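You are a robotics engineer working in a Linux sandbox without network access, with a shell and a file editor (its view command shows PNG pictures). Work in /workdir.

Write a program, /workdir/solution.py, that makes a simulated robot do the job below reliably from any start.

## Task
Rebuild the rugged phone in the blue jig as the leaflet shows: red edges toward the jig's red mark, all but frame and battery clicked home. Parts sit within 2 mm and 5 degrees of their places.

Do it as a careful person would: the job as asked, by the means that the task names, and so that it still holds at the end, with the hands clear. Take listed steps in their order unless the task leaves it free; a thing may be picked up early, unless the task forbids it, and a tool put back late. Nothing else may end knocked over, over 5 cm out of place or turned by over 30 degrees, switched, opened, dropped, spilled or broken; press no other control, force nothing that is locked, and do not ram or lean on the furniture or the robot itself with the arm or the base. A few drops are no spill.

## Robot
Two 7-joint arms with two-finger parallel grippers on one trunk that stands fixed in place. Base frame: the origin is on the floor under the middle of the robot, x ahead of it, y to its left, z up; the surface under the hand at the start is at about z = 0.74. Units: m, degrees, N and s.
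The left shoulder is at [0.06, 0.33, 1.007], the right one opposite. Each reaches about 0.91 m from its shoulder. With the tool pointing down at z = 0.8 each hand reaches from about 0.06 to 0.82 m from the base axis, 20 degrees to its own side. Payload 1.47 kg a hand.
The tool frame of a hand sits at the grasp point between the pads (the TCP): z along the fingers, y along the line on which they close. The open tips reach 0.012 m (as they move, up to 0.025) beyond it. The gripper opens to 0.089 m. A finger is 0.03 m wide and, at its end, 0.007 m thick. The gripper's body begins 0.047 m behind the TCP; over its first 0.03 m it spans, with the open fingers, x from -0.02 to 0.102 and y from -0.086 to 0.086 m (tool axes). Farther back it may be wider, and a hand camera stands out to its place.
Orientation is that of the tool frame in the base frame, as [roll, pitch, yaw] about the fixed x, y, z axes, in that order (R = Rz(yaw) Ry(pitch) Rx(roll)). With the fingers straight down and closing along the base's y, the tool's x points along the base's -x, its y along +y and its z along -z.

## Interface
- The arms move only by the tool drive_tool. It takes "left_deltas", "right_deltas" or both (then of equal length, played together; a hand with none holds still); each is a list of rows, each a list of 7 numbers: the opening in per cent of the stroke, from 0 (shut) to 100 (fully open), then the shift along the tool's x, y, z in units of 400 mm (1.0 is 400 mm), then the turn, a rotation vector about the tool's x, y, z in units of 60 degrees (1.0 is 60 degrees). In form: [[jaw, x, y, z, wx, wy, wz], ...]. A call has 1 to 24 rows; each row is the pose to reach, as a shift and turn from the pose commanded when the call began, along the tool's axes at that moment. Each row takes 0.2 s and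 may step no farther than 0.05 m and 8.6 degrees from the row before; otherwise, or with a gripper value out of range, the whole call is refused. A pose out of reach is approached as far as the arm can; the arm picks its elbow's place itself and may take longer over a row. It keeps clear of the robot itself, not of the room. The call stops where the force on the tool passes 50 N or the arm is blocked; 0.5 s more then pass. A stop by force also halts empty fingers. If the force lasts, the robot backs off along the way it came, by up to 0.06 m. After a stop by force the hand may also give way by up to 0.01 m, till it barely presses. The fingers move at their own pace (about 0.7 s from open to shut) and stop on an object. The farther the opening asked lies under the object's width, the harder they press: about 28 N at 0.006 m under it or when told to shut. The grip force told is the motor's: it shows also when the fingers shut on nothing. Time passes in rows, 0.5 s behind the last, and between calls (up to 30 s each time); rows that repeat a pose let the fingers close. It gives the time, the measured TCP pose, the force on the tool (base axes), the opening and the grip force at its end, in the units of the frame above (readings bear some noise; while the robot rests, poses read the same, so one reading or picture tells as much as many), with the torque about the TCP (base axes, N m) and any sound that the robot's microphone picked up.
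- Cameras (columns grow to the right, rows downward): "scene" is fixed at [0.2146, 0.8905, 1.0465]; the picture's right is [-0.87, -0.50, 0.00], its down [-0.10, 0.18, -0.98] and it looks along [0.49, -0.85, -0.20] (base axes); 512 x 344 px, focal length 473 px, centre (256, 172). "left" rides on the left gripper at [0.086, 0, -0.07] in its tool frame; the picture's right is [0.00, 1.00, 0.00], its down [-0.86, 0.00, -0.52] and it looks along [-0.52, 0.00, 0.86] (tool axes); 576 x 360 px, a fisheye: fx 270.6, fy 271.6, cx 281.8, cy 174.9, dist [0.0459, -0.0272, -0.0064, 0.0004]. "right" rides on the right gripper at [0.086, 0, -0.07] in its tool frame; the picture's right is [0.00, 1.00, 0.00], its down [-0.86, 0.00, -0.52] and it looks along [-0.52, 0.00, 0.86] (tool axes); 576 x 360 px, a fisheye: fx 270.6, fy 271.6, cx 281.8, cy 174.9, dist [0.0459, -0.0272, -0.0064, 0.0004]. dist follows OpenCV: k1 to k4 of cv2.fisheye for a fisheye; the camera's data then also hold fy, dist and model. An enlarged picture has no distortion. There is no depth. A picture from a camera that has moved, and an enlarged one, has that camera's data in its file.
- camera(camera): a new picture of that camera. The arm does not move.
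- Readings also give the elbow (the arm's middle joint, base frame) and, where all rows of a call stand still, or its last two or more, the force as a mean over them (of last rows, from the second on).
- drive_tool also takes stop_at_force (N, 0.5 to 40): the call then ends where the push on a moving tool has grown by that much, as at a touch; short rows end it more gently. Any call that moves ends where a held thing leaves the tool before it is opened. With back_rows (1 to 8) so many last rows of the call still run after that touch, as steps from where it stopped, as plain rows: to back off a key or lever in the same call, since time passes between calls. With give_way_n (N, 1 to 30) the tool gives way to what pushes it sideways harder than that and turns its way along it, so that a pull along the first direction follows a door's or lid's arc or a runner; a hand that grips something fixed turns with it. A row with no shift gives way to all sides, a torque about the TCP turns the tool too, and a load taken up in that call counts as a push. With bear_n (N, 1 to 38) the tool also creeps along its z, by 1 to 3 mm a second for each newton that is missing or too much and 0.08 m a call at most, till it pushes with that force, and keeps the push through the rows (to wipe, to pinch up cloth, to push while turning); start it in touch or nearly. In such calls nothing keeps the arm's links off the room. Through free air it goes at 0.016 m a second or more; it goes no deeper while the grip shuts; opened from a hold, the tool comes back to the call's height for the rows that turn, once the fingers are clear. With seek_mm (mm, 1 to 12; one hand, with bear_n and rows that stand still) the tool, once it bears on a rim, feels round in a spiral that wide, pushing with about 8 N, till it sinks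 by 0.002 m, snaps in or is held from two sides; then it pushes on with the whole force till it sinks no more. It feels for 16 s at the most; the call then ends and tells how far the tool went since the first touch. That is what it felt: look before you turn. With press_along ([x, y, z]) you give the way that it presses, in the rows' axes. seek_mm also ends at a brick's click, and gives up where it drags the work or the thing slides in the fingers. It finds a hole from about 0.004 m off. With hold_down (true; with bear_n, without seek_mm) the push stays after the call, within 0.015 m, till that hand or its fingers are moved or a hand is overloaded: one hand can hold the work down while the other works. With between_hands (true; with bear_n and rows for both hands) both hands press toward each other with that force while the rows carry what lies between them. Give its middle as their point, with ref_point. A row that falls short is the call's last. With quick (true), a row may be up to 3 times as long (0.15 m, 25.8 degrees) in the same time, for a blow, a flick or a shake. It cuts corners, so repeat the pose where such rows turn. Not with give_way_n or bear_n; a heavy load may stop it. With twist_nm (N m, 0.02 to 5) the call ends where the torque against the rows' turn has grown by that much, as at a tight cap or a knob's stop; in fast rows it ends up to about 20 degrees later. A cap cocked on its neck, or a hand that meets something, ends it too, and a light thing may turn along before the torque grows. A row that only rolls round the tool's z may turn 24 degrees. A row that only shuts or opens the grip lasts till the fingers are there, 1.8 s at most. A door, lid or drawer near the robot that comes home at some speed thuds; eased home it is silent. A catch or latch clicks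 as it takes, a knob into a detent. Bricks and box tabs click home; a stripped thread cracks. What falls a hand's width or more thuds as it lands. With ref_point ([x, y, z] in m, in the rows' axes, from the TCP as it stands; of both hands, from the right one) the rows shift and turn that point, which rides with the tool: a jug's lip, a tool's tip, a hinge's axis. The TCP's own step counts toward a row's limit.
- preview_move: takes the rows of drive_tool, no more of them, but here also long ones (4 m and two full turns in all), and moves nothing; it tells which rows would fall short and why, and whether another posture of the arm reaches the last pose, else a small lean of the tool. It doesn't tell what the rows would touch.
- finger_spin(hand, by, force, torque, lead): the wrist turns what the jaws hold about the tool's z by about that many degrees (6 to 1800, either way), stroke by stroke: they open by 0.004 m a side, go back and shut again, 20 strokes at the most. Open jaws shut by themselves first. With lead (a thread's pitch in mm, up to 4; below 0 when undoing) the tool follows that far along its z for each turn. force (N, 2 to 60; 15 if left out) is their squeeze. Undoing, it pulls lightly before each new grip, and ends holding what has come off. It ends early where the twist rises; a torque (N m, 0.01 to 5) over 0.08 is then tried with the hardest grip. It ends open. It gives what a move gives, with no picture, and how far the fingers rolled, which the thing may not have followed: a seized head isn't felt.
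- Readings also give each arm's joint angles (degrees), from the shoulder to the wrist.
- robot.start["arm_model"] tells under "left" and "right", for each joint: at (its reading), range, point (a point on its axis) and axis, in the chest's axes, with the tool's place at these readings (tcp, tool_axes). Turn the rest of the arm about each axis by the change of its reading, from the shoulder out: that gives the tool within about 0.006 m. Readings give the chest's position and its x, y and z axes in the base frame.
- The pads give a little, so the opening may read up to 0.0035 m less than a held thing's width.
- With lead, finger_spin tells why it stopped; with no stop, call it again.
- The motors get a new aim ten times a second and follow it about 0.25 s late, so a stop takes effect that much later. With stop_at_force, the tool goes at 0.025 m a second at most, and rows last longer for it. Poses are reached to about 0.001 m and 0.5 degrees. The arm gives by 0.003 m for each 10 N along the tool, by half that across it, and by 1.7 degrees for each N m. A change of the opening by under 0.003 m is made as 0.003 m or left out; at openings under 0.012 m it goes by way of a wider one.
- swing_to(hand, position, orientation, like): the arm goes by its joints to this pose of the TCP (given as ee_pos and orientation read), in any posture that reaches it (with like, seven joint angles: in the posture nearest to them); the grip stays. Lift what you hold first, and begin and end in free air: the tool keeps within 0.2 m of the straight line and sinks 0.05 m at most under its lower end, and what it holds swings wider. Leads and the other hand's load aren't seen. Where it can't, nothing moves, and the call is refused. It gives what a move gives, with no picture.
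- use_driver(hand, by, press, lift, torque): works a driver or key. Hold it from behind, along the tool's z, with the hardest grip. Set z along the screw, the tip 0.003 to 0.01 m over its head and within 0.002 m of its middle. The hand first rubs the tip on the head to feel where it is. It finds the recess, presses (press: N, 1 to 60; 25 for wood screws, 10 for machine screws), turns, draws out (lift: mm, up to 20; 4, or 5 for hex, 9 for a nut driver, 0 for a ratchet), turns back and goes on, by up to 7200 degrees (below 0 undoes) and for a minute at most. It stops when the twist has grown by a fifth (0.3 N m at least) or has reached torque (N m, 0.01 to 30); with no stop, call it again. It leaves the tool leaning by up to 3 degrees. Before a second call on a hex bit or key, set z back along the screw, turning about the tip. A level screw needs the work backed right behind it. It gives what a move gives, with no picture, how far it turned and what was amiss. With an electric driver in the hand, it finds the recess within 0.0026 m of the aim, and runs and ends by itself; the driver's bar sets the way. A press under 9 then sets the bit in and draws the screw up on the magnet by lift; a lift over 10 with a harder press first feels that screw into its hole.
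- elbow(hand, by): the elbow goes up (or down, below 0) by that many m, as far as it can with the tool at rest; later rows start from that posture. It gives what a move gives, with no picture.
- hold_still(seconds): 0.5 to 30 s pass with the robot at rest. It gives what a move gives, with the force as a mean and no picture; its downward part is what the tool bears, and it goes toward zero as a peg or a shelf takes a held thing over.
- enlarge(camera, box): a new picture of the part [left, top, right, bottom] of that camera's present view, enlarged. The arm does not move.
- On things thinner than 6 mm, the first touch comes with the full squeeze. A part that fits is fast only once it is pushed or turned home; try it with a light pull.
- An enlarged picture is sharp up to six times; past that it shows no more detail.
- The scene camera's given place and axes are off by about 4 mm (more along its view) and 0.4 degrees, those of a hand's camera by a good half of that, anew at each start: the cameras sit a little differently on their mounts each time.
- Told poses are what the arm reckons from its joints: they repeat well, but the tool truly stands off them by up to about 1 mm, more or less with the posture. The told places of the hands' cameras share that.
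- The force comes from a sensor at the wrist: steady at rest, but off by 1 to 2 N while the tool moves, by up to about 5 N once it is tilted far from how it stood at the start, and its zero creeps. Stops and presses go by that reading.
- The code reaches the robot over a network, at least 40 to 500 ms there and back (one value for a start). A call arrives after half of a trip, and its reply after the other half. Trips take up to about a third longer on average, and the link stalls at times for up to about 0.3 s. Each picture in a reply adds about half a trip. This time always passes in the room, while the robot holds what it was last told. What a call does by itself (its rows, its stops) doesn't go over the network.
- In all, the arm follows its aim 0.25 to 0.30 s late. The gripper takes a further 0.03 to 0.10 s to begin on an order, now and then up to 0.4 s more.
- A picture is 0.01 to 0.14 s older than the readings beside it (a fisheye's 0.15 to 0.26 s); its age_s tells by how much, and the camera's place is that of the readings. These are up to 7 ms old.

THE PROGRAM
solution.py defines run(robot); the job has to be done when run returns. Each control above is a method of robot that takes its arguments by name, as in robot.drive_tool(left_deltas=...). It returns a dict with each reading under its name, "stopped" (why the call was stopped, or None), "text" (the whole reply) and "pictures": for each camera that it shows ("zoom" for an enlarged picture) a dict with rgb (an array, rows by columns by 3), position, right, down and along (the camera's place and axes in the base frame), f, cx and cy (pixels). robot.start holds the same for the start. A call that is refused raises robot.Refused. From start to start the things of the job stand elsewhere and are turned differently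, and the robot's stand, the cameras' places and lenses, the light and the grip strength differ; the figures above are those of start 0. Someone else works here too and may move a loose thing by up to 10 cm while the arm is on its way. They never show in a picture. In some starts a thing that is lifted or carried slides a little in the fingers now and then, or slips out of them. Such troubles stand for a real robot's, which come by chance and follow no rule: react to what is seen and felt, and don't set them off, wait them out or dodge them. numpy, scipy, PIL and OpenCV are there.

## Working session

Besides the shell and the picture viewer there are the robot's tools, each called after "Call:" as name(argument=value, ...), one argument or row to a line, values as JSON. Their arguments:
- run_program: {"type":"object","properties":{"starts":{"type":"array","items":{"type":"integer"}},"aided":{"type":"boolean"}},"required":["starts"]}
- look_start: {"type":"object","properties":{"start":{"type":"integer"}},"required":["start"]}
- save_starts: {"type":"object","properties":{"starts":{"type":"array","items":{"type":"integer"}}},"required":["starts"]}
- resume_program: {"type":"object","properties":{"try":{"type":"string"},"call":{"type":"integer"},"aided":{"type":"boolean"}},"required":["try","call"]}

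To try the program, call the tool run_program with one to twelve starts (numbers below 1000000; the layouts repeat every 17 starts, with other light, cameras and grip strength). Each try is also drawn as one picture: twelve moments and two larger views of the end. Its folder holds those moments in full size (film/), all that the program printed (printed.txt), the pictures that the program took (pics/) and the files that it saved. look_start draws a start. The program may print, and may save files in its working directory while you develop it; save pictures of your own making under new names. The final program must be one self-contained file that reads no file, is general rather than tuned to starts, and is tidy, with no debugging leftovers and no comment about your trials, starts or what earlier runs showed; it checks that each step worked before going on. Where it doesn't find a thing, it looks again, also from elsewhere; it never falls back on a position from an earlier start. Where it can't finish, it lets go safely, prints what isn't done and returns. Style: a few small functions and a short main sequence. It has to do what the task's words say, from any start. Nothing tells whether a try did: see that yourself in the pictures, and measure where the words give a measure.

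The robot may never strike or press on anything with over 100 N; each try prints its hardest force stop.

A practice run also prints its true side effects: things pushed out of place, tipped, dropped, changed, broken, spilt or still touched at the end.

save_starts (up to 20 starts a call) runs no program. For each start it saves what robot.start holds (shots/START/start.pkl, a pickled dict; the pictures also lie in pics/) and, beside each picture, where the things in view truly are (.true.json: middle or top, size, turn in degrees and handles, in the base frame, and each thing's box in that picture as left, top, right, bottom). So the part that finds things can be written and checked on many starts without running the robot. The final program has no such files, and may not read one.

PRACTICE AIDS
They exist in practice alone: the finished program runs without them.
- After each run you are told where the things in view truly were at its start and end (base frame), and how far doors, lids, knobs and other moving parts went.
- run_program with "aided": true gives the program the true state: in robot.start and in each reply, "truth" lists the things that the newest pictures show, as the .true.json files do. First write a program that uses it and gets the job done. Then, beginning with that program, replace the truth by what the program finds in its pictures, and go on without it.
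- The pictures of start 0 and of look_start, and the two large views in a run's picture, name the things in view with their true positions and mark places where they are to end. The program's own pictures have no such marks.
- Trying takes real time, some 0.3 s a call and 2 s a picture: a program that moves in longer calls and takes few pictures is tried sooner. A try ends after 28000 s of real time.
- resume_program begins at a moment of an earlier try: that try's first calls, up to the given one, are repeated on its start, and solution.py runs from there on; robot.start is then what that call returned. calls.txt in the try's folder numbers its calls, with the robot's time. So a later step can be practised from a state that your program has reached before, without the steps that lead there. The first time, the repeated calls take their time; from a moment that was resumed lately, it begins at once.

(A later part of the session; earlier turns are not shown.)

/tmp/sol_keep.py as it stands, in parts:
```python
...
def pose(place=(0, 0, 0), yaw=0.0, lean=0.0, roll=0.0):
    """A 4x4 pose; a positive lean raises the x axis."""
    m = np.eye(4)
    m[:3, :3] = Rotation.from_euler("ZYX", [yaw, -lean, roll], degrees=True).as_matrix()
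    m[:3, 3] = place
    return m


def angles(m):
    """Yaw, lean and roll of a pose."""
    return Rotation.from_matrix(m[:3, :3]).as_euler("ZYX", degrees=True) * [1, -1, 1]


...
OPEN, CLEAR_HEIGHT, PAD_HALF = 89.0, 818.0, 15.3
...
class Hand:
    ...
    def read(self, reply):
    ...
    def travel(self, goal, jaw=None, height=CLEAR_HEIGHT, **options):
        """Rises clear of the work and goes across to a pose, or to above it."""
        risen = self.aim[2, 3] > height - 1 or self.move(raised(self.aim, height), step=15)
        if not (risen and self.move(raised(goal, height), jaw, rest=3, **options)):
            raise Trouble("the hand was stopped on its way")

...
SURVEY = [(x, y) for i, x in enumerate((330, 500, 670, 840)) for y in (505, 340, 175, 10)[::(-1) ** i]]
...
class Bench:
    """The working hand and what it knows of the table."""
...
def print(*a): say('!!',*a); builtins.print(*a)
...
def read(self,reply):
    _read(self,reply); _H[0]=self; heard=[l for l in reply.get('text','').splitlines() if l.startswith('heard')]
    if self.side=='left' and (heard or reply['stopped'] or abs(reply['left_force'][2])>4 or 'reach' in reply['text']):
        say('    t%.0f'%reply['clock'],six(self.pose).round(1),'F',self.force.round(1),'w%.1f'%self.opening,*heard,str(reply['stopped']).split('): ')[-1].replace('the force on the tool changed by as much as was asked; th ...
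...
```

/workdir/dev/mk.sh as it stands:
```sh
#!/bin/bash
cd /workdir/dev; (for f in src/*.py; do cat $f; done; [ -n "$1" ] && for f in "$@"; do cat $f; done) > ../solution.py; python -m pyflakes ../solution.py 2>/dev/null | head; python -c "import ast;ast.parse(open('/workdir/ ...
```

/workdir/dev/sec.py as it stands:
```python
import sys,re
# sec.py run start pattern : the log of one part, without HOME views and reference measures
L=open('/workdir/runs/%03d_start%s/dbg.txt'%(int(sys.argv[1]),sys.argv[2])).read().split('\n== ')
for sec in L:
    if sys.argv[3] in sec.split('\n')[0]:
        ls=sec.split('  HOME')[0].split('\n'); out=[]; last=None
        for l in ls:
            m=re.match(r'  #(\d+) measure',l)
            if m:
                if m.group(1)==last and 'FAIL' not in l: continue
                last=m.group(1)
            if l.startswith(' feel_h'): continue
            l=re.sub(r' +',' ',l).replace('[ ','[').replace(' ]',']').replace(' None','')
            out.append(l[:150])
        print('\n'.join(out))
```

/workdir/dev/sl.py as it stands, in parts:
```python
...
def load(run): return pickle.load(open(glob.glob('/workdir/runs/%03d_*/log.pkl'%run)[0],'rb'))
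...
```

```bash
cd /workdir; python - <<'EOF'
import pickle,glob,numpy as np
np.set_printoptions(suppress=True,precision=2,linewidth=200)
for d in sorted(glob.glob('shots/*'),key=lambda s:int(s.split('/')[1])):
    s=pickle.load(open(d+'/start.pkl','rb'))
    print(d[6:].rjust(7),np.round(s['left_ee_pos'],2),np.round(s['left_orientation']),np.round(s['left_joint angles']),'R',np.round(s['right_ee_pos'],2),np.round(s['right_orientation']),np.round(s['right_joint angles']), s['chest position'])
EOF
grep -h "^== install screen" runs/040_start*/dbg.txt runs/034_start*/dbg.txt
```

```text
      0 [0.4  0.35 1.04] [-180.    0.  180.] [-60. -39.  42. 129.  25.  83. 152.] R [ 0.39 -0.02  1.06] [-180.    0. -180.] [  80.   -7.  -35.  108.   -4.   78. -134.] [0.0002, -0.0, 1.0071]
      1 [0.4  0.5  1.06] [-180.    0.  180.] [-32. -20.   5. 122.   2.  78. 152.] R [0.39 0.03 1.06] [-180.    0. -180.] [  42.    1.    6.  100.   -0.   79. -133.] [0.0001, -0.0001, 1.007]
      2 [0.49 0.42 0.99] [ 180.    0. -180.] [-44.  -8.  31. 120.   5.  67. 165.] R [ 0.46 -0.01  1.05] [-180.    0.  180.] [  28.    7.   11.   94.   -1.   78. -140.] [-0.0001, -0.0, 1.0071]
      3 [0.48 0.42 1.  ] [180.  -0. 180.] [-65. -14.  48. 122.  11.  68. 158.] R [ 0.46 -0.02  0.99] [-180.    0. -180.] [  21.    7.   18.  105.   -2.   69. -141.] [0.0001, 0.0, 1.0068]
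      4 [0.44 0.47 1.02] [180.   0. 180.] [-72. -22.  45. 124.  16.  73. 146.] R [0.39 0.03 1.06] [-180.    0. -180.] [  43.    1.    4.  101.   -0.   78. -133.] [-0.0001, 0.0, 1.007]
      5 [0.4  0.39 1.07] [-180.    0. -180.] [-31. -28.  16. 126.   8.  81. 162.] R [0.39 0.05 1.07] [180.   0. 180.] [  45.    4.    4.   96.   -0.   80. -131.] [0.0001, 0.0001, 1.007]
      6 [0.43 0.46 1.09] [-180.   -0.  180.] [-50. -18.  26. 114.   8.  83. 153.] R [0.46 0.02 1.02] [180.   0. 180.] [  31.   10.   11.   96.   -2.   74. -138.] [-0.0, -0.0, 1.0069]
      7 [0.42 0.49 1.08] [180.   0. 180.] [-72. -24.  38. 116.  14.  83. 142.] R [0.46 0.   1.08] [-180.    0. -180.] [  31.    9.   10.   87.   -2.   84. -140.] [-0.0, 0.0002, 1.007]
      8 [0.49 0.46 1.08] [-180.    0.  180.] [-80. -14.  57. 106.  11.  82. 154.] R [0.46 0.03 0.99] [ 180.   -0. -180.] [  34.   12.    8.   98.   -2.   70. -137.] [0.0001, 0.0002, 1.0071]
      9 [0.36 0.44 1.09] [180.  -0. 180.] [-62. -36.  29. 124.  17.  88. 142.] R [0.5  0.01 1.06] [ 180.    0. -180.] [  23.   17.   18.   81.   -5.   83. -139.] [-0.0001, 0.0001, 1.007]
     10 [0.43 0.48 1.04] [ 180.    0. -180.] [-60. -19.  33. 122.  11.  75. 149.] R [0.5  0.03 1.04] [180.   0. 180.] [  28.   18.   14.   82.   -4.   80. -138.] [-0.0001, 0.0002, 1.007]
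     11 [0.31 0.48 1.03] [-180.    0.  180.] [-56. -40.  19. 138.  12.  80. 137.] R [0.39 0.05 1.07] [-180.   -0.  180.] [  44.    4.    5.   95.   -0.   80. -131.] [-0.0, 0.0001, 1.0071]
     12 [0.41 0.49 1.07] [-180.    0. -180.] [-61. -21.  30. 118.  11.  81. 145.] R [0.46 0.01 1.05] [ 180.    0. -180.] [  30.    9.   11.   93.   -2.   78. -139.] [-0.0001, 0.0, 1.0071]
     13 [0.37 0.46 1.02] [-180.    0. -180.] [-48. -30.  21. 134.  11.  75. 147.] R [0.46 0.   0.98] [-180.    0.  180.] [  30.   10.   11.  103.   -2.   68. -139.] [0.0001, -0.0002, 1.0072]
     14 [0.45 0.42 1.01] [-180.    0. -180.] [-38. -17.  22. 125.   7.  70. 161.] R [0.46 0.01 1.07] [180.   0. 180.] [  32.   10.   10.   87.   -2.   83. -138.] [-0.0001, 0.0, 1.007]
     15 [0.39 0.51 1.06] [-180.   -0.  180.] [-45. -21.  14. 122.   5.  78. 147.] R [0.39 0.06 1.07] [-180.   -0.  180.] [  45.    6.    5.   93.   -0.   81. -130.] [-0.0, 0.0001, 1.007]
     16 [0.29 0.43 0.98] [-180.    0.  180.] [-58. -53.  26. 152.  20.  79. 134.] R [0.46 0.02 1.08] [180.  -0. 180.] [  35.   12.    7.   84.   -1.   85. -138.] [0.0001, -0.0, 1.0069]
     34 [0.41 0.35 1.06] [ 180.    0. -180.] [  72.  -50.  -48.  123.  -35.   94. -147.] R [ 0.46 -0.04  1.03] [-180.   -0.  180.] [  31.    3.    5.  102.   -0.   75. -144.] [-0.0001, 0.0001, 1.0069]
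     41 [0.41 0.35 1.09] [-180.    0. -180.] [  73.  -50.  -48.  119.  -34.   98. -148.] R [0.39 0.03 1.08] [180.   0. 180.] [  43.    2.    5.   97.   -0.   81. -132.] [-0.0001, 0.0, 1.007]
     51 [0.38 0.38 1.07] [-180.    0.  180.] [-62. -42.  37. 126.  24.  89. 146.] R [0.46 0.01 1.03] [ 180.    0. -180.] [  31.   10.   11.   94.   -2.   76. -138.] [-0.0001, 0.0001, 1.0071]
     58 [0.4  0.35 1.04] [-180.    0.  180.] [-60. -39.  42. 130.  25.  83. 151.] R [ 0.46 -0.02  0.98] [-180.    0.  180.] [  20.    6.   18.  107.   -2.   67. -141.] [0.0001, -0.0, 1.0071]
    100 [0.38 0.36 1.06] [180.   0. 180.] [-43. -36.  28. 130.  16.  83. 158.] R [0.46 0.   1.03] [ 180.    0. -180.] [  29.    9.   12.   95.   -2.   76. -139.] [0.0001, 0.0001, 1.007]
    101 [0.44 0.46 1.02] [180.   0. 180.] [-26. -14.   6. 122.   2.  72. 159.] R [0.46 0.02 1.07] [-180.    0.  180.] [  31.   11.   11.   87.   -2.   83. -138.] [-0.0, -0.0, 1.007]
    102 [0.46 0.38 1.01] [ 180.    0. -180.] [-34. -15.  24. 124.   7.  70. 167.] R [ 0.49 -0.01  1.04] [-180.    0.  180.] [  19.   13.   20.   90.   -5.   78. -140.] [-0.0002, 0.0001, 1.0071]
    103 [0.39 0.45 1.05] [-180.    0.  180.] [-69. -34.  37. 126.  20.  83. 140.] R [ 0.46 -0.03  0.98] [180.   0. 180.] [  24.    6.   14.  107.   -2.   67. -142.] [-0.0001, 0.0001, 1.0068]
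    104 [0.43 0.45 1.09] [180.   0. 180.] [-78. -29.  46. 114.  20.  87. 143.] R [ 0.46 -0.02  1.09] [-180.    0.  180.] [  27.    6.   11.   91.   -1.   84. -142.] [-0.0, -0.0001, 1.007]
    105 [0.42 0.48 1.09] [-180.    0. -180.] [-76. -24.  42. 114.  16.  85. 142.] R [0.46 0.02 1.08] [-180.    0.  180.] [  36.   11.    6.   85.   -1.   83. -138.] [-0.0, 0.0001, 1.007]
   1000 [0.36 0.29 1.09] [-180.    0. -180.] [  70.  -48.  -38.  125.  -27.   95. -140.] R [ 0.46 -0.02  1.03] [-180.    0.  180.] [  25.    6.   14.   99.   -2.   75. -141.] [0.0, 0.0001, 1.0069]
   1001 [0.44 0.42 1.06] [-180.    0. -180.] [-51. -20.  32. 119.  11.  79. 157.] R [0.39 0.03 1.05] [180.   0. 180.] [  42.    2.    5.  102.   -0.   76. -132.] [-0.0001, -0.0001, 1.0072]
   1002 [0.39 0.5  1.06] [180.  -0. 180.] [-61. -23.  28. 121.  10.  80. 143.] R [0.39 0.05 1.09] [ 180.    0. -180.] [  45.    5.    4.   91.   -0.   84. -131.] [0.0, 0.0, 1.0069]
   1003 [0.41 0.45 1.08] [180.   0. 180.] [-33. -21.  11. 119.   4.  81. 157.] R [ 0.46 -0.05  1.03] [-180.    0. -180.] [  31.    1.    4.  104.   -0.   74. -145.] [-0.0001, 0.0003, 1.007]
  54321 [0.37 0.48 1.09] [ 180.    0. -180.] [-45. -28.  15. 122.   7.  85. 148.] R [0.46 0.05 0.99] [ 180.    0. -180.] [  40.   16.    4.   93.   -1.   71. -135.] [0.0001, -0.0001, 1.0069]
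  54322 [0.42 0.44 1.07] [-180.    0.  180.] [-65. -27.  37. 120.  16.  82. 147.] R [ 0.46 -0.02  1.06] [ 180.    0. -180.] [  25.    6.   14.   94.   -2.   80. -141.] [-0.0, 0.0001, 1.0069]
  99999 [0.37 0.52 1.09] [ 180.    0. -180.] [-62. -24.  24. 118.  10.  84. 139.] R [0.52 0.   0.98] [ 180.    0. -180.] [  18.   20.   22.   90.   -8.   72. -139.] [-0.0001, -0.0001, 1.007]
 123456 [0.39 0.36 1.06] [-180.   -0. -180.] [  57.  -44.  -43.  126.  -28.   89. -157.] R [ 0.39 -0.04  1.06] [ 180.    0. -180.] [  37.   -8.    4.  111.    1.   78. -140.] [0.0001, -0.0001, 1.0071]
 777777 [0.36 0.45 1.09] [-180.    0. -180.] [-49. -32.  19. 124.  10.  86. 147.] R [0.46 0.04 0.99] [ 180.    0. -180.] [  36.   14.    8.   95.   -2.   71. -136.] [-0.0001, 0.0, 1.0071]
 999999 [0.36 0.34 1.09] [180.   0. 180.] [  64.  -52.  -39.  126.  -30.   98. -147.] R [ 0.46 -0.    1.08] [-180.    0.  180.] [  31.    8.    9.   88.   -1.   84. -140.] [-0.0001, -0.0001, 1.0068]
== install screen frame t113 J [  7.  18.   1. 114.  -0.  48. -82.]
== install screen frame t102 J [ 17.  18.  -5. 113.   2.  48. -78.]
== install screen frame t104 J [ 19.  19.  -6. 113.   3.  49. -78.]
== install screen frame t97 J [ 37.  12. -23. 124.   6.  46. -79.]
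== install screen frame t109 J [  8.  17.  -0. 115.   0.  48. -82.]
== install screen frame t100 J [  5.  27.   8. 100.  -4.  53. -76.]
== install screen frame t94 J [ 34.  12. -20. 123.   6.  46. -80.]
== install screen frame t93 J [ 28.  10. -19. 126.   4.  45. -84.]
== install screen frame t100 J [ 36.  12. -21. 124.   6.  46. -79.]
== install screen frame t93 J [  6.  18.   2. 114.  -1.  48. -82.]
== install screen frame t97 J [ 35.  11. -21. 124.   6.  45. -80.]
== install screen frame t97 J [ 18.  19.  -5. 112.   2.  49. -78.]
== install screen frame t106 J [ 19.  19.  -6. 113.   2.  48. -79.]
== install screen frame t100 J [ 36.  11. -22. 124.   6.  45. -80.]
== install screen frame t116 J [ 36.  12. -22. 124.   6.  46. -80.]
== install screen frame t93 J [  5.  17.   2. 115.  -1.  48. -82.]
== install screen frame t112 J [ 35.  11. -21. 124.   6.  45. -80.]
== install screen frame t96 J [  6.  17.   2. 115.  -1.  48. -82.]
== install screen frame t96 J [  6.  17.   2. 115.  -1.  48. -81.]
== install screen frame t107 J [ -7.  17.  10. 116.  -4.  48. -84.]
== install screen frame t93 J [  7.  28.   6.  99.  -4.  53. -76.]
== install screen frame t107 J [  5.  17.   4. 115.  -2.  48. -82.]
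```

```bash
cd /workdir; cat > dev/t_first.py <<'EOF'

def run(robot):
    b=Bench(robot); h=b.hand
    def J(t): print(t,np.round(h.reply['left_joint angles']), np.round(np.r_[h.pose[:3,3],angles(h.pose)],1), h.reply['clock'])
    J('start')
    try:
        h.read(robot.swing_to(hand='left',position=[0.4,0.45,1.03],orientation=[180,0,0],like=[-40,-20,20,125,7,75,-20]))
        print(h.reply['text'][:100]); J('swung')
    except robot.Refused as e: print('refused',e); return
    h.aim=h.pose; h.heading=0
    for x,y in SURVEY:
        h.travel(pose((np.clip(x + 55 - 38, 350, 620), np.clip(y, 0, 600), 990), 0, 31), OPEN); 
        if y in(505,10) and x in(330,840): J('s')
EOF
dev/mk.sh t_first.py
```

```text
(no output)
```

Call:
run_program(
  starts=[34,16,1000,123456],
)

```text
start 34: the program ran to its end; ended at 45 s after 20 calls; force stops 0; side effects: none; picture: runs/043_start34/film.png
truly, at the start (base frame, m): screen frame middle [0.678, 0.17, 0.744], turned -92.0 degrees; thick battery middle [0.71, 0.03, 0.755], turned -89.0 degrees; logic board middle [0.535, 0.027, 0.753], turned -89.0 degrees; charging board middle [0.62, 0.028, 0.753], turned -89.0 degrees; main camera middle [0.56, 0.428, 0.754], turned -97.0 degrees; wide camera middle [0.554, 0.376, 0.754], turned -97.0 degrees; earpiece middle [0.615, 0.421, 0.754], turned -97.0 degrees; large shield middle [0.609, 0.369, 0.753], turned -97.0 degrees; small shield middle [0.671, 0.414, 0.753], turned -97.0 degrees; loudspeaker middle [0.665, 0.363, 0.754], turned -97.0 degrees; back shell middle [0.779, 0.19, 0.747], turned -95.0 degrees; lens cover middle [0.72, 0.356, 0.753], turned -97.0 degrees; finger sensor middle [0.782, 0.401, 0.753], turned -97.0 degrees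; card hatch middle [0.776, 0.349, 0.753], turned -97.0 degrees; microscope head middle [0.614, -0.085, 0.8], turned -90.0 degrees; stage clip middle [0.374, -0.17, 0.759], turned 180.0 degrees
truly, at the end (base frame, m): screen frame middle [0.678, 0.17, 0.744], turned -92.0 degrees; thick battery middle [0.71, 0.03, 0.755], turned -89.0 degrees; logic board middle [0.535, 0.027, 0.753], turned -89.0 degrees; charging board middle [0.62, 0.028, 0.753], turned -89.0 degrees; main camera middle [0.56, 0.428, 0.754], turned -97.0 degrees; wide camera middle [0.554, 0.376, 0.754], turned -97.0 degrees; earpiece middle [0.615, 0.421, 0.754], turned -97.0 degrees; large shield middle [0.609, 0.369, 0.753], turned -97.0 degrees; small shield middle [0.671, 0.414, 0.753], turned -97.0 degrees; loudspeaker middle [0.665, 0.363, 0.754], turned -97.0 degrees; back shell middle [0.779, 0.19, 0.747], turned -95.0 degrees; lens cover middle [0.72, 0.356, 0.753], turned -97.0 degrees; finger sensor middle [0.782, 0.401, 0.753], turned -97.0 degrees; card hatch middle [0.776, 0.349, 0.753], turned -97.0 degrees; screw pot middle [0.618, 0.497, 0.752], turned -90.0 degrees; screw pot middle [0.68, 0.497, 0.752], turned -90.0 degrees
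start [  72.  -50.  -48.  123.  -35.   94. -147.] [ 4.0620e+02  3.4510e+02  1.0643e+03 -1.7990e+02 -1.0000e-01 -1.0000e-01] 0.0
clock: 7.4
left_ee_pos: [0.3997, 0.4505, 1.0297]
left_orientation: [180.0, 0.1, 0.2]
left_force: [-0
swung [-38. -24.  16. 129.   6.  74. -25.] [ 3.9970e+02  4.5050e+02  1.0297e+03  2.0000e-01 -1.0000e-01 -0.0000e+00] 7.4
s [-34. -47.  -6. 160.  21.  43. -52.] [ 3.508e+02  5.049e+02  9.903e+02 -4.000e-01  3.090e+01  2.000e-01] 9.8
s [-23. -64.  67. 138.  46.  54.  19.] [ 3.499e+02  9.400e+00  9.900e+02 -1.000e-01  3.120e+01 -1.000e-01] 17.1
s [-12.  26.  55. 100. -54.  49.  66.] [ 6.198e+02  1.060e+01  9.904e+02 -1.000e-01  3.100e+01  0.000e+00] 37.9
s [-63.   6.  44. 120.  13.  27. -30.] [ 6.203e+02  5.054e+02  9.902e+02 -2.000e-01  3.100e+01  1.000e-01] 45.2

start 16: the program ran to its end; ended at 46 s after 20 calls; force stops 0; side effects: none; picture: runs/043_start16/film.png
truly, at the start (base frame, m): screen frame middle [0.388, 0.239, 0.744], turned 96.0 degrees; thick battery middle [0.631, 0.069, 0.755], turned -90.0 degrees; logic board middle [0.456, 0.069, 0.753], turned -90.0 degrees; charging board middle [0.541, 0.069, 0.753], turned -90.0 degrees; main camera middle [0.503, 0.469, 0.754], turned -92.0 degrees; wide camera middle [0.502, 0.417, 0.754], turned -92.0 degrees; earpiece middle [0.559, 0.467, 0.754], turned -92.0 degrees; large shield middle [0.558, 0.415, 0.753], turned -92.0 degrees; small shield middle [0.615, 0.465, 0.753], turned -92.0 degrees; loudspeaker middle [0.614, 0.413, 0.754], turned -92.0 degrees; back shell middle [0.691, 0.222, 0.747], turned -5.0 degrees; lens cover middle [0.67, 0.412, 0.753], turned -92.0 degrees; card hatch middle [0.726, 0.41, 0.753], turned -92.0 degrees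; microscope head middle [0.564, -0.035, 0.8], turned -90.0 degrees; screw pot middle [0.506, 0.547, 0.752], turned -90.0 degrees; pot lid middle [0.475, 0.6, 0.744], turned -90.0 degrees
truly, at the end (base frame, m): screen frame middle [0.388, 0.239, 0.744], turned 96.0 degrees; thick battery middle [0.631, 0.069, 0.755], turned -90.0 degrees; logic board middle [0.456, 0.069, 0.753], turned -90.0 degrees; charging board middle [0.541, 0.069, 0.753], turned -90.0 degrees; main camera middle [0.503, 0.469, 0.754], turned -92.0 degrees; wide camera middle [0.502, 0.417, 0.754], turned -92.0 degrees; earpiece middle [0.559, 0.467, 0.754], turned -92.0 degrees; large shield middle [0.558, 0.415, 0.753], turned -92.0 degrees; small shield middle [0.615, 0.465, 0.753], turned -92.0 degrees; loudspeaker middle [0.614, 0.413, 0.754], turned -92.0 degrees; back shell middle [0.691, 0.222, 0.747], turned -5.0 degrees; lens cover middle [0.67, 0.412, 0.753], turned -92.0 degrees; card hatch middle [0.726, 0.41, 0.753], turned -92.0 degrees; screw pot middle [0.63, 0.547, 0.752], turned -90.0 degrees; screw pot middle [0.568, 0.547, 0.752], turned -90.0 degrees; top knob middle [0.692, 0.547, 0.75], turned -90.0 degrees
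start [-58. -53.  26. 152.  20.  79. 134.] [ 2.866e+02  4.334e+02  9.810e+02  1.800e+02 -0.000e+00  1.000e-01] 0.0
clock: 7.7
left_ee_pos: [0.4004, 0.4502, 1.0301]
left_orientation: [180.0, -0.2, 0.2]
left_force: [0
swung [-37. -24.  14. 129.   6.  74. -25.] [ 4.0040e+02  4.5020e+02  1.0301e+03  2.0000e-01  2.0000e-01 -0.0000e+00] 7.7
s [-34. -47.  -6. 161.  21.  43. -52.] [ 3.498e+02  5.051e+02  9.896e+02 -1.000e-01  3.080e+01  3.000e-01] 10.1
s [-22. -64.  67. 138.  46.  54.  19.] [ 3.490e+02  1.010e+01  9.901e+02 -2.000e-01  3.090e+01 -0.000e+00] 17.4
s [-12.  26.  54. 100. -54.  50.  66.] [ 6.203e+02  9.400e+00  9.901e+02 -3.000e-01  3.090e+01  1.000e-01] 38.5
s [-69.   7.  51. 120.  10.  27. -28.] [ 6.215e+02  5.049e+02  9.896e+02 -2.000e-01  3.100e+01 -0.000e+00] 45.8

start 1000: the program ran to its end; ended at 44 s after 20 calls; force stops 0; side effects: none; picture: runs/043_start1000/film.png
truly, at the start (base frame, m): screen frame middle [0.735, 0.202, 0.744], turned 89.0 degrees; thick battery middle [0.805, 0.02, 0.755], turned -90.0 degrees; logic board middle [0.63, 0.02, 0.753], turned -90.0 degrees; charging board middle [0.715, 0.02, 0.753], turned -90.0 degrees; main camera middle [0.603, 0.406, 0.754], turned -90.0 degrees; wide camera middle [0.604, 0.354, 0.754], turned -90.0 degrees; earpiece middle [0.659, 0.406, 0.754], turned -90.0 degrees; large shield middle [0.66, 0.354, 0.753], turned -90.0 degrees; small shield middle [0.715, 0.407, 0.753], turned -90.0 degrees; loudspeaker middle [0.716, 0.355, 0.754], turned -90.0 degrees; back shell middle [0.827, 0.19, 0.747], turned 95.0 degrees; lens cover middle [0.772, 0.355, 0.753], turned -90.0 degrees; card hatch middle [0.828, 0.355, 0.753], turned -90.0 degrees; stage clip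 middle [0.424, -0.17, 0.759], turned 180.0 degrees; microscope head middle [0.664, -0.085, 0.8], turned -90.0 degrees; stage clip middle [0.424, -0.216, 0.759], turned -180.0 degrees
truly, at the end (base frame, m): screen frame middle [0.735, 0.202, 0.744], turned 89.0 degrees; thick battery middle [0.805, 0.02, 0.755], turned -90.0 degrees; logic board middle [0.63, 0.02, 0.753], turned -90.0 degrees; charging board middle [0.715, 0.02, 0.753], turned -90.0 degrees; main camera middle [0.603, 0.406, 0.754], turned -90.0 degrees; wide camera middle [0.604, 0.354, 0.754], turned -90.0 degrees; large shield middle [0.66, 0.354, 0.753], turned -90.0 degrees; small shield middle [0.715, 0.407, 0.753], turned -90.0 degrees; loudspeaker middle [0.716, 0.355, 0.754], turned -90.0 degrees; back shell middle [0.827, 0.19, 0.747], turned 95.0 degrees; lens cover middle [0.772, 0.355, 0.753], turned -90.0 degrees; card hatch middle [0.828, 0.355, 0.753], turned -90.0 degrees; screw pot middle [0.606, 0.497, 0.752], turned -90.0 degrees; screw pot middle [0.668, 0.497, 0.752], turned -90.0 degrees; pot lid middle [0.636, 0.55, 0.744], turned -90.0 degrees; pot lid middle [0.575, 0.55, 0.744], turned -90.0 degrees
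start [  70.  -48.  -38.  125.  -27.   95. -140.] [ 364.9  285.4 1088.9  180.    -0.     0. ] 0.0
clock: 6.5
left_ee_pos: [0.4003, 0.4498, 1.0298]
left_orientation: [179.9, 0.0, 0.3]
left_force: [-0
swung [-38. -24.  15. 129.   6.  74. -25.] [ 4.0030e+02  4.4980e+02  1.0298e+03  3.0000e-01 -0.0000e+00 -1.0000e-01] 6.5
s [-34. -47.  -7. 160.  21.  43. -52.] [ 3.502e+02  5.054e+02  9.901e+02 -5.000e-01  3.090e+01  2.000e-01] 8.9
s [-22. -64.  67. 139.  46.  54.  19.] [ 3.490e+02  1.070e+01  9.891e+02 -1.000e-01  3.110e+01  1.000e-01] 16.1
s [-12.  26.  54. 100. -54.  49.  66.] [ 6.195e+02  9.500e+00  9.896e+02 -1.000e-01  3.110e+01  1.000e-01] 36.5
s [-68.   6.  50. 120.  11.  27. -29.] [ 6.205e+02  5.051e+02  9.910e+02 -1.000e-01  3.110e+01  1.000e-01] 43.8

start 123456: the program ran to its end; ended at 41 s after 20 calls; force stops 0; side effects: none; picture: runs/043_start123456/film.png
truly, at the start (base frame, m): screen frame middle [0.687, 0.177, 0.744], turned 100.0 degrees; thick battery middle [0.75, 0.03, 0.755], turned -89.0 degrees; logic board middle [0.575, 0.028, 0.753], turned -89.0 degrees; charging board middle [0.66, 0.029, 0.753], turned -89.0 degrees; main camera middle [0.493, 0.412, 0.754], turned -96.0 degrees; wide camera middle [0.488, 0.36, 0.754], turned -96.0 degrees; earpiece middle [0.549, 0.406, 0.754], turned -96.0 degrees; large shield middle [0.543, 0.354, 0.753], turned -96.0 degrees; small shield middle [0.604, 0.4, 0.753], turned -96.0 degrees; loudspeaker middle [0.599, 0.348, 0.754], turned -96.0 degrees; back shell middle [0.786, 0.195, 0.747], turned -82.0 degrees; lens cover middle [0.655, 0.342, 0.753], turned -96.0 degrees; card hatch middle [0.71, 0.336, 0.753], turned -96.0 degrees; stage clip middle [0.374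, -0.17, 0.759], turned 180.0 degrees; stage clip middle [0.374, -0.216, 0.759], turned 180.0 degrees; stage disc middle [0.31, -0.175, 0.744], turned -90.0 degrees
truly, at the end (base frame, m): screen frame middle [0.687, 0.177, 0.744], turned 100.0 degrees; thick battery middle [0.75, 0.03, 0.755], turned -89.0 degrees; logic board middle [0.575, 0.028, 0.753], turned -89.0 degrees; charging board middle [0.66, 0.029, 0.753], turned -89.0 degrees; main camera middle [0.493, 0.412, 0.754], turned -96.0 degrees; wide camera middle [0.488, 0.36, 0.754], turned -96.0 degrees; earpiece middle [0.549, 0.406, 0.754], turned -96.0 degrees; large shield middle [0.543, 0.354, 0.753], turned -96.0 degrees; small shield middle [0.604, 0.4, 0.753], turned -96.0 degrees; loudspeaker middle [0.599, 0.348, 0.754], turned -96.0 degrees; back shell middle [0.786, 0.195, 0.747], turned -82.0 degrees; lens cover middle [0.655, 0.342, 0.753], turned -96.0 degrees; card hatch middle [0.71, 0.336, 0.753], turned -96.0 degrees; screw pot middle [0.618, 0.497, 0.752], turned -90.0 degrees; screw pot middle [0.68, 0.497, 0.752], turned -90.0 degrees; pot lid middle [0.647, 0.55, 0.744], turned -90.0 degrees
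start [  57.  -44.  -43.  126.  -28.   89. -157.] [3.9410e+02 3.6270e+02 1.0611e+03 1.8000e+02 1.0000e-01 0.0000e+00] 0.0
clock: 6.4
left_ee_pos: [0.3992, 0.4498, 1.0302]
left_orientation: [179.8, 0.0, 0.1]
left_force: [0.
swung [-38. -24.  15. 129.   7.  74. -26.] [ 3.9920e+02  4.4980e+02  1.0302e+03  1.0000e-01 -0.0000e+00 -2.0000e-01] 6.4
s [-34. -46.  -6. 160.  21.  43. -52.] [ 3.508e+02  5.054e+02  9.904e+02 -3.000e-01  3.090e+01  2.000e-01] 8.6
s [-23. -63.  67. 138.  46.  54.  19.] [ 3.496e+02  1.040e+01  9.889e+02 -3.000e-01  3.090e+01  2.000e-01] 15.3
s [-12.  26.  54.  99. -54.  50.  66.] [ 6.203e+02  1.010e+01  9.902e+02 -4.000e-01  3.080e+01  3.000e-01] 34.2
s [-62.   6.  44. 120.  13.  27. -30.] [ 6.204e+02  5.049e+02  9.904e+02 -3.000e-01  3.080e+01  3.000e-01] 40.8
```

```bash
cd /workdir; cat runs/040_start23/printed.txt; python dev/sec.py 040 23 "main camera" | cut -c1-200; python dev/sec.py 040 23 "small shield" | cut -c1-200 | head -150
```

```text
main camera: it was not gripped
small shield: the hand was stopped on its way
small shield: the fingers met something
small shield: the fingers met something
small shield: the fingers met something
small shield: the fingers met something
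small shield: the fingers met something
small shield: it is not where it was seen
small shield: the fingers met something
small shield: the fingers met something
small shield: the fingers met something
small shield: the fingers met something
small shield: the fingers met something
Stopped: the small shield could not be fitted. Not fitted: small shield, vibration motor, loudspeaker, thick battery, back shell, lens cover, finger sensor, card hatch.
install main camera t473 J [19. 12. -11. 132. 4. 37. 95.]
 rec all 0.62 [489. 431. 751. 88.]
 rec #52 0.68 [489. 431. 751. 89.]
 pick main camera t484 J [21. -34. -38. 151. -24. 29. 2.] Grip(turn=-90, lean=0.0, shift=0.0)
 t497 [489.4 431.3 781.8 -1.5 0.1 0.] F [0.1 0.5 0.] w0.0 touch
 z 751.70
 #53 measure [488.28 429.59 751.7 88.93 0.01 -0.04] d [-1.31 0.93 -0. 0.31] 0.71 0.86
 t506 [488.1 429.5 790.1 -0.9 0.3 -0.1] F [-0.3 0.2 -0.3] w7.2 the held thing left the tool; the commanded pose is now the measured o
!! main camera: it was not gripped
 rec #54 0.68 [490. 431. 752. 90.]
 pick main camera t513 J [24. -34. -40. 150. -27. 29. 4.] Grip(turn=-90, lean=0.0, shift=0.0)
 t526 [490.2 430.2 781.9 -0.2 0.3 -0.1] F [0. 0.4 0.6] w0.0 touch
 z 751.80
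 #55 measure [488.53 429.97 751.8 88.8 0. -0.04] d [-0.95 1.07 -0. -0.97] 0.72 0.79
 held [-0.32 0. -25.8 90. -0. 0.] w14.0
 place main camera t535 J [38. 19. -50. 134. 25. 36. -33.]
 #56 measure [540.38 267.2 772.13 90.1 0.02 -0.1] d [-0.06 0.24 0.03 0.1] 0.75 0.83
 miss 0.48 [0.26 -0.37 9.43 0.16 -0.01 -0.13]
 t549 [541. 267.2 789.6 0. 0.3 -0.1] F [-0.1 0.7 0.5] w14.0 touch
 #57 measure [540.6 267.26 763.85 90.19 0.08 0.07] d [0.16 -0.02 0.02 0.09] 0.78 0.85
 miss 0.29 [-0.07 -0.23 1.02 0.36 0.03 0.03]
 press main camera t552 J [51. 24. -44. 124. 25. 41. -10.]
 #58 measure [540.72 267.21 764.03 90.04 0.1 -0.03] d [-0.11 -0.35 -0.01 0.22] 0.78 0.99
 miss 0.40 [0.03 -0.36 1.24 0.35 0.05 -0.05]
 t561 [540.8 267.3 793.2 89.7 -0.1 0.2] F [0. 0.1 0.6] w0.0 touch
 t563 [541. 267.4 792.9 89.7 -0.1 0.2] F [-1.3 0.1 4.] w0.0
 t564 [541. 267.2 792.8 89.7 -0.1 0.2] F [-1.6 0.8 6.2] w0.0
 t566 [541. 267.3 792.7 89.7 -0.2 0.1] F [-2. 0.3 9.8] w0.0
 t567 [541. 267.4 792.7 89.6 -0.2 -0.1] F [-1.6 -0.4 11.7] w0.0
 t568 [540.9 267.3 792.6 89.7 -0.2 -0.2] F [-1.1 0.4 13.2] w0.0
 t570 [540.3 267.5 791.7 89.7 -0.3 -0.2] F [-1.5 0. 15.4] w0.0 heard: snap

install small shield t659 J [148. -24. -136. 124. -24. 42. -62.]
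 rec all 0.52 [601. 429. 751. 89.]
 rec #64 0.70 [600. 429. 751. 90.]
 pick small shield t674 J [122. 8. -134. 131. 27. 26. -32.] Grip(turn=180.0, lean=0.0, shift=0.0)
 t687 [600.8 428.7 779.8 -89.5 -0. 0.1] F [0. 0.5 -0.1] w0.0 touch
 z 751.50
 #65 measure [600.77 428.94 751.56 89.39 0.02 -0.] d [0.36 -0.6 0.06 -1.] 0.73 1.00
 held [-0.24 0. -26.34 -180. -0. 0.] w12.0
 place small shield t696 J [136. -35. -143. 108. -29. 46. -82.]
 t699 [562.8 350.1 791.5 -90.7 -0. 0.2] F [0. 0.5 -0.1] w4.0 the held thing left the tool; the commanded pose is now the measured o
!! small shield: the hand was stopped on its way
 rec #66 0.63 [571. 367. 744. 87.]
 pick small shield t707 J [124. 22. -128. 138. 39. 29. -31.] Grip(turn=180.0, lean=0.0, shift=0.0)
 t720 [571.3 367.6 773. -93.2 -0. 0.] F [0.2 0.4 -0.1] w0.0 touch
 z 744.70
 #67 measure [571.63 366.85 744.73 85.13 0.02 -0.] d [-0.29 -0.5 0.03 -1.57] 0.74 1.00
 t726 [571.9 366.8 776.6 -94.7 -0. 0.] F [-0.1 0.5 0.5] w18.9 touch
!! small shield: the fingers met something
 rec #68 0.62 [578. 367. 745. 90.]
 pick small shield t735 J [120. 20. -125. 136. 38. 29. -32.] Grip(turn=180.0, lean=0.0, shift=0.0)
 t748 [578.2 366.9 773.1 -90.2 0.2 -0.1] F [0.3 0.5 0.3] w0.0 touch
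 z 744.80
 #69 measure [578.56 366.61 744.85 89.99 0.02 -0.] d [-0.57 -0.34 0.05 0.47] 0.78 1.00
 t754 [579.1 366.7 780.1 -89.7 0.1 -0.] F [0. 0.1 0.] w18.9 touch
!! small shield: the fingers met something
 rec #70 0.60 [581. 367. 745. 91.]
 loosen small shield t763 J [116. 19. -122. 135. 39. 29. -33.] 0
 stage small shield t763 J [116. 19. -122. 135. 39. 29. -33.]
 pick small shield t766 J [149. 61. -130. 155. 51. 48. -15.] Grip(turn=180, lean=0.0, shift=np.float64(-11.5))
 t784 [580.9 378.6 774.2 -88.8 -0. 0.2] F [0.1 0.2 0.1] w0.0 touch
 z 745.90
 #72 measure [581.25 365.89 745.86 90.25 -0.01 -0.01] d [-1.06 -0.37 -0.04 -0.63] 0.69 0.90
 t790 [581.2 377.7 780.2 -89.4 -0. 0.2] F [-0.1 0.2 0.4] w18.9 touch
!! small shield: the fingers met something
 rec #73 0.60 [583. 367. 746. 91.]
 loosen small shield t798 J [122. 16. -127. 135. 32. 27. -28.] 1
 stage small shield t798 J [122. 16. -127. 135. 32. 27. -28.]
 pick small shield t801 J [153. 58. -132. 156. 47. 45. -12.] Grip(turn=270, lean=0.0, shift=np.float64(-11.5))
 t818 [571.7 366.8 775.2 1.1 0.1 0.] F [0.3 0. 0.1] w0.0 touch
 z 746.90
 #75 measure [582.88 365.71 745.36 91.23 -1.54 -1.44] d [-1.17 0.04 -1.54 0.08] 0.23 0.81
 t825 [570.1 365.7 777. 1.6 1.5 -1.3] F [0.3 -0.1 0.2] w24.8 touch
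!! small shield: the fingers met something
 rec #76 0.60 [584. 367. 745. 92.]
 loosen small shield t831 J [53. -17. -56. 135. -26. 25. 14.] 2
 stage small shield t831 J [53. -17. -56. 135. -26. 25. 14.]
 pick small shield t834 J [41. -41. -17. 157. -39. 40. 51.] Grip(turn=180, lean=0.0, shift=np.float64(11.5))
 t852 [583.9 355.5 774.8 -87.6 -0. -0.1] F [-0.2 0.1 0.2] w0.0 touch
 z 746.50
 #78 measure [583.57 365.5 746.45 90.67 -0.02 -0.01] d [-1.19 0.34 -0.05 -1.46] 0.69 0.88
 t858 [583.4 354.2 780.1 -89. -0.1 -0.] F [0.1 0.1 0.4] w18.9 touch
!! small shield: the fingers met something
 rec #79 0.58 [586. 366. 746. 92.]
 loosen small shield t866 J [52. -16. -56. 135. -25. 25. 13.] 3
 stage small shield t866 J [52. -16. -56. 135. -25. 25. 13.]
 pick small shield t869 J [40. -41. -16. 157. -38. 40. 50.] Grip(turn=270, lean=0.0, shift=np.float64(11.5))
 t886 [598.1 366.9 781.9 1.6 0.2 -0.1] F [0. 0. 0.7] w0.0 touch
 z 753.60
 #81 measure FAILED 0.14 0.29
!! small shield: it is not where it was seen
 rec #82 0.48 [586. 367. 754. 89.]
 rec all 0.34 [585. 366. 751. 89.] | 0.21 [524. 200. 751. 89.]
 rec #99 0.51 [585. 367. 751. 90.]
 rec #100 0.26 [524. 199. 751. 90.]
 loosen small shield t950 J [22. -18. -4. 143. -24. 27. 36.] 4
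 t967 [587.2 378.3 779.4 -90.8 0.1 -0.1] F [0. 0.4 0.8] w0.0 touch
 z 751.10
 #101 measure [584.85 365.9 745.18 91.64 -0.8 2.55] d [-0.94 1.35 -5.92 2.68] 0.27 0.50
 drag small shield t970 J [24. 29. -32. 114. 22. 43. -111.] Grip(turn=540, lean=0.0, shift=np.float64(-11.5))
 t978 [584.2 377.6 774.4 -88.3 0.1 -0.1] F [0.4 0.5 0.3] w0.0 touch
 z 746.10
 rec #102 0.64 [585. 388. 746. 96.]
 pick small shield t988 J [22. -10. -29. 136. -2. 22. -6.] Grip(turn=180.0, lean=0.0, shift=0.0)
 t1001 [585.2 388.2 773. -84. 0.1 0.] F [0.6 0.5 0.2] w0.0 touch
 z 744.70
 #103 measure [584.85 387.64 744.75 95.5 0.02 -0.] d [0.05 0.38 0.05 -0.54] 0.76 1.00
 t1007 [585.3 388. 779. -84.5 0.2 0.] F [-0.3 0.1 1.2] w18.9 touch
!! small shield: the fingers met something
 rec #104 0.65 [587. 388. 745. 96.]
 loosen small shield t1016 J [25. -10. -31. 135. -3. 22. -5.] 5
 t1029 [575.2 386. 775.8 6.4 0.1 0.] F [0.2 0.1 0.6] w0.0 touch
 z 747.50
 #105 measure [586.28 386.66 745.45 95.52 -0.04 -1.24] d [-0.91 0.66 -2.05 -0.87] 0.22 0.84
 drag small shield t1032 J [21. 27. -29. 117. 20. 41. -14.] Grip(turn=630, lean=0.0, shift=np.float64(-11.5))
 t1039 [574.9 385.3 775.6 5.7 0.1 -0.] F [0.7 0.3 0.1] w0.0 touch
 z 747.30
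 t1040 [575.2 385.3 775.5 5.7 0.2 -0.] F [-1.7 -0.1 6.1] w0.0
 t1042 [554.7 383.7 775.4 5.7 0.4 -0.] F [0.9 0.1 5.] w0.0
 rec #106 0.63 [566. 386. 747. 96.]
 pick small shield t1047 J [24. -14. -31. 139. -8. 23. -1.] Grip(turn=180.0, lean=0.0, shift=0.0)
 t1061 [566.4 386.2 774.7 -83.4 -0.1 -0.1] F [-0.3 0.3 0.5] w0.0 touch
 z 746.40
 #107 measure [566.03 384.83 746.35 95.53 -0.02 -0.01] d [-1.24 0.59 -0.05 -0.89] 0.70 0.91
 t1067 [565.6 385. 778.7 -84.4 -0.1 -0.1] F [0.1 0.3 0.7] w18.9 touch
!! small shield: the fingers met something
 rec #108 0.60 [569. 385. 746. 96.]
 loosen small shield t1075 J [27. -15. -34. 139. -10. 23. 0.] 6
 t1088 [569.9 373.9 774.6 -83.6 -0.1 0.1] F [0.2 0.1 0.2] w0.0 touch
 z 746.30
 #109 measure [567.92 384.71 746.27 95.69 -0. -0.] d [-0.69 0.84 -0.03 -0.74] 0.73 0.90
 drag small shield t1091 J [33. 30. -39. 118. 28. 42. -108.] Grip(turn=540, lean=0.0, shift=np.float64(11.5))
 t1098 [568.8 373.2 774. -84.1 -0.1 0.1] F [0.5 0.3 0.] w0.0 touch
 z 745.70
 t1100 [569.2 373.2 773.5 -84.1 -0.1 0.2] F [-1.8 0. 5.9] w0.0
 t1102 [572.2 351.9 772.7 -84. -0.2 0.2] F [-0.8 1.5 4.2] w0.0
 rec #110 0.66 [571. 364. 746. 97.]
 pick small shield t1108 J [29. -14. -33. 138. -13. 23. 5.] Grip(turn=180.0, lean=0.0, shift=0.0)
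 t1121 [571.8 364.1 774.8 -83.4 -0. 0.1] F [0.3 0.2 0.5] w0.0 touch
 z 746.50
 #111 measure [570.78 362.72 746.43 96.25 -0.03 -0.] d [-1.21 0.75 -0.07 -0.34] 0.68 0.92
 t1127 [571. 362.9 776.6 -83.9 -0. 0.] F [0.4 0. 0.6] w18.9 touch
!! small shield: the fingers met something
 rec #112 0.62 [572. 364. 746. 97.]
 loosen small shield t1136 J [30. -14. -34. 138. -13. 23. 5.] 7
 t1149 [584. 366.1 775.3 7.2 0.2 -0.2] F [0.5 0.3 0.5] w0.0 touch
 z 747.00
 #113 measure [571.81 363.56 745.91 97.16 -1. -2.42] d [-0.44 0.35 -1.09 0.02] 0.17 0.80
 drag small shield t1152 J [25. 29. -31. 115. 22. 42. -12.] Grip(turn=630, lean=0.0, shift=np.float64(11.5))
 t1160 [583.7 365.3 775.3 7.2 0.2 -0.2] F [0.3 0.6 0.3] w0.0 touch
 z 747.00
 t1162 [584.1 365.2 775.1 7.2 0.3 -0.2] F [-1.9 0.2 5.6] w0.0
 t1163 [605.7 367.5 774.9 7.2 0.3 -0.2] F [-2.3 -0.2 5.9] w0.0
 rec #114 0.62 [593. 366. 747. 98.]
 pick small shield t1168 J [31. -9. -35. 134. -6. 22. -0.] Grip(turn=180.0, lean=0.0, shift=0.0)
 t1182 [592.8 366.6 774.2 -82. -0.1 0.2] F [0.3 0.4 -0.1] w0.0 touch
 z 745.90
 #115 measure [591.93 365.71 745.89 96.25 -0. -0.01] d [-0.58 0.8 -0.01 -1.81] 0.74 0.93
 t1188 [591.9 365.6 776.6 -83.9 -0.1 0.1] F [0. 0.3 0.6] w18.9 touch
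!! small shield: the fingers met something
 rec #116 0.66 [593. 366. 746. 97.]
 loosen small shield t1196 J [30. -10. -34. 135. -7. 22. 1.] 8
 t1209 [592. 378.2 774.3 -83.1 -0. 0.2] F [0.1 0. 0.4] w0.0 touch
 z 746.00
 #117 measure [592.21 365.61 745.96 96.34 -0.02 -0.01] d [-0.67 0.8 -0.04 -0.81] 0.75 0.94
 drag small shield t1212 J [28. 32. -36. 112. 27. 44. -106.] Grip(turn=900, lean=0.0, shift=np.float64(-11.5))
 t1220 [590.8 377.1 773. -83.8 -0.1 0.2] F [0.5 -0.2 0.3] w0.0 touch
 z 744.70
 t1221 [591.1 377.2 772.8 -83.8 0.1 0.2] F [-1.6 -0.4 5.7] w0.0
 t1223 [590.2 397. 772.8 -83.9 0.1 0.4] F [0.7 -1.3 4.3] w0.0
 rec #118 0.65 [590. 389. 745. 97.]
 pick small shield t1229 J [30. -10. -37. 134. -4. 23. -4.] Grip(turn=180.0, lean=0.0, shift=0.0)
 t1243 [591. 388.9 772.9 -82.7 0.1 0.2] F [0.3 0.5 0.1] w0.0 touch
 z 744.60
 #119 measure [589.41 388.49 744.67 96.31 0.02 0.] d [0. 0.41 0.07 -0.92] 0.76 1.00
 t1249 [589.8 388.7 776.4 -83.7 0.1 0.2] F [0.3 -0.3 0.7] w18.9 touch
!! small shield: the fingers met something
!! Stopped: the small shield could not be fitted. Not fitted: small shield, vibration motor, loudspeaker, thick battery, back shell, lens cover, finge
real 1251.1733937263489 cpu 127.831199967
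```

```bash
cd /workdir; cat dev/sd.py; cat dev/lib.py; python dev/sd.py 040 23 3 500 64 66 67 68 69 72; ls -la /tmp/a.png
```

```text
from lib import *
import sys
V=loaddbg(int(sys.argv[1]),sys.argv[2]); cols=int(sys.argv[3]); size=int(sys.argv[4])
mont([draw(V[abs(int(i))],[(s,r) for s,g,r in V[int(i)].fits] if int(i)>0 else [],size/576) for i in sys.argv[5:]],cols)
import glob,pickle
exec(''.join(open(f).read() for f in sorted(glob.glob('/workdir/dev/src/*.py'))))
from tk import mont,gam,grid
np.set_printoptions(suppress=True,precision=2,linewidth=200)
def mkview(d,mount=np.eye(4)):
    if 'camera' in d:
        c=d['camera']; p=dict(rgb=d['rgb'],f=d['f'],cx=d['centre'][0]+.5,cy=d['centre'][1]+.5,position=c[:3,3]/1000,right=c[:3,0],down=c[:3,1],along=c[:3,2]); v=View(p,d['hand'],d['opening'],mount)
    else:
        H=np.eye(4)
        if 'tcp' in d: H[:3,:3]=d['R']; H[:3,3]=d['tcp']; H=H@FLIP
        else:
            A=np.array([d['right'],d['down'],d['along']]); H[:3,:3]=A.T@LENS_AXES; H[:3,3]=np.array(d['position'])*1000-H[:3,:3]@LENS
        v=View(d,H,d.get('w',88.7),mount)
    v.tag=d.get('tag'); return v
def loadlog(run,mount=np.eye(4)): return [mkview(d,mount) for d in pickle.load(open(glob.glob('/workdir/runs/%03d_*/log.pkl'%run)[0],'rb'))]
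def six(m): return np.r_[m[:3,3],angles(m)]
def draw(v,items,scale=1.0,others=()):
    im=cv2.resize(gam(v.rgb),None,fx=scale,fy=scale,interpolation=cv2.INTER_CUBIC if scale>1 else cv2.INTER_AREA)
    for k,(s,m) in enumerate(items):
        e=s.edges[v.visible(s,m,[o for o in list(items)+list(others) if o[0] is not s])]
        for q in (v.pixels(apply(m,e[:,:3]))+.5)*scale-.5: cv2.circle(im,tuple(int(a*16) for a in q),12,[(0,255,0),(255,0,255),(0,255,255)][k%3],-1,cv2.LINE_AA,4)
    cv2.putText(im,str(v.tag),(4,14),0,0.45,(255,255,0),1)
    return im
import json
def loadrun(run,start,mount=np.eye(4)): return [mkview(d,mount) for d in pickle.load(open('/workdir/runs/%03d_start%d/log.pkl'%(run,start),'rb'))]
def truth(s):
    T={}
    for f in glob.glob(f'/workdir/shots/{s}/pics/*.true.json'):
        for t in json.load(open(f))['things']: T[t['name']]=pose((t['centre'][0]*1000,t['centre'][1]*1000,t['foot_top_z'][0]*1000),t['yaw']+180)
    if 'finger sensor' not in T: T['finger sensor']=T['card hatch']@pose((52,0,0))
    if 'vibration motor' not in T: T['vibration motor']=T['lens cover']@pose((52,0,0))
    if 'earpiece' not in T: T['earpiece']=T['large shield']@pose((52,0,0))
    return T
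def mosaic(views,x0,x1,y0,y1,res,z=755):
    X,Y=np.meshgrid(np.arange(x1,x0,-res),np.arange(y1,y0,-res),indexing='ij'); G=np.dstack([X,Y,0*X+z])
    out=np.zeros(G.shape,np.uint8); best=np.zeros(X.shape)
    for v in views:
        p=v.pixels(G).astype(np.float32); m=v.margin(p); im=cv2.remap(v.rgb,p[...,0],p[...,1],cv2.INTER_LINEAR)
        out[m>best]=im[m>best]; best=np.maximum(best,m)
    return out
def loaddbg(run,start='*'):
    out=[]
    for d in pickle.load(open(glob.glob('/workdir/runs/%03d_start%s/log.pkl'%(run,start))[0],'rb')):
        d['rgb']=cv2.imdecode(d['rgb'],1); v=mkview(d); v.fits=[(Shape(e,b),g,r) for e,b,g,r in d['fits']]; v.mount=d['mount']; out.append(v)
    return out
class loaddbg:
    def __init__(self,run,start='*'): self.L=pickle.load(open(glob.glob('/workdir/runs/%03d_start%s/log.pkl'%(run,start))[0],'rb'))
    def __len__(self): return len(self.L)
    def __getitem__(self,i):
        if isinstance(i,slice): return [self[k] for k in range(*i.indices(len(self.L)))]
        d=dict(self.L[i]); d['rgb']=cv2.imdecode(d['rgb'],1); v=mkview(d); v.fits=[(Shape(e,b),g,r) for e,b,g,r in d['fits']]; v.mount=d['mount']; return v
-rw-r--r-- 1 agent agent 1234248 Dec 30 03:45 /tmp/a.png
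```

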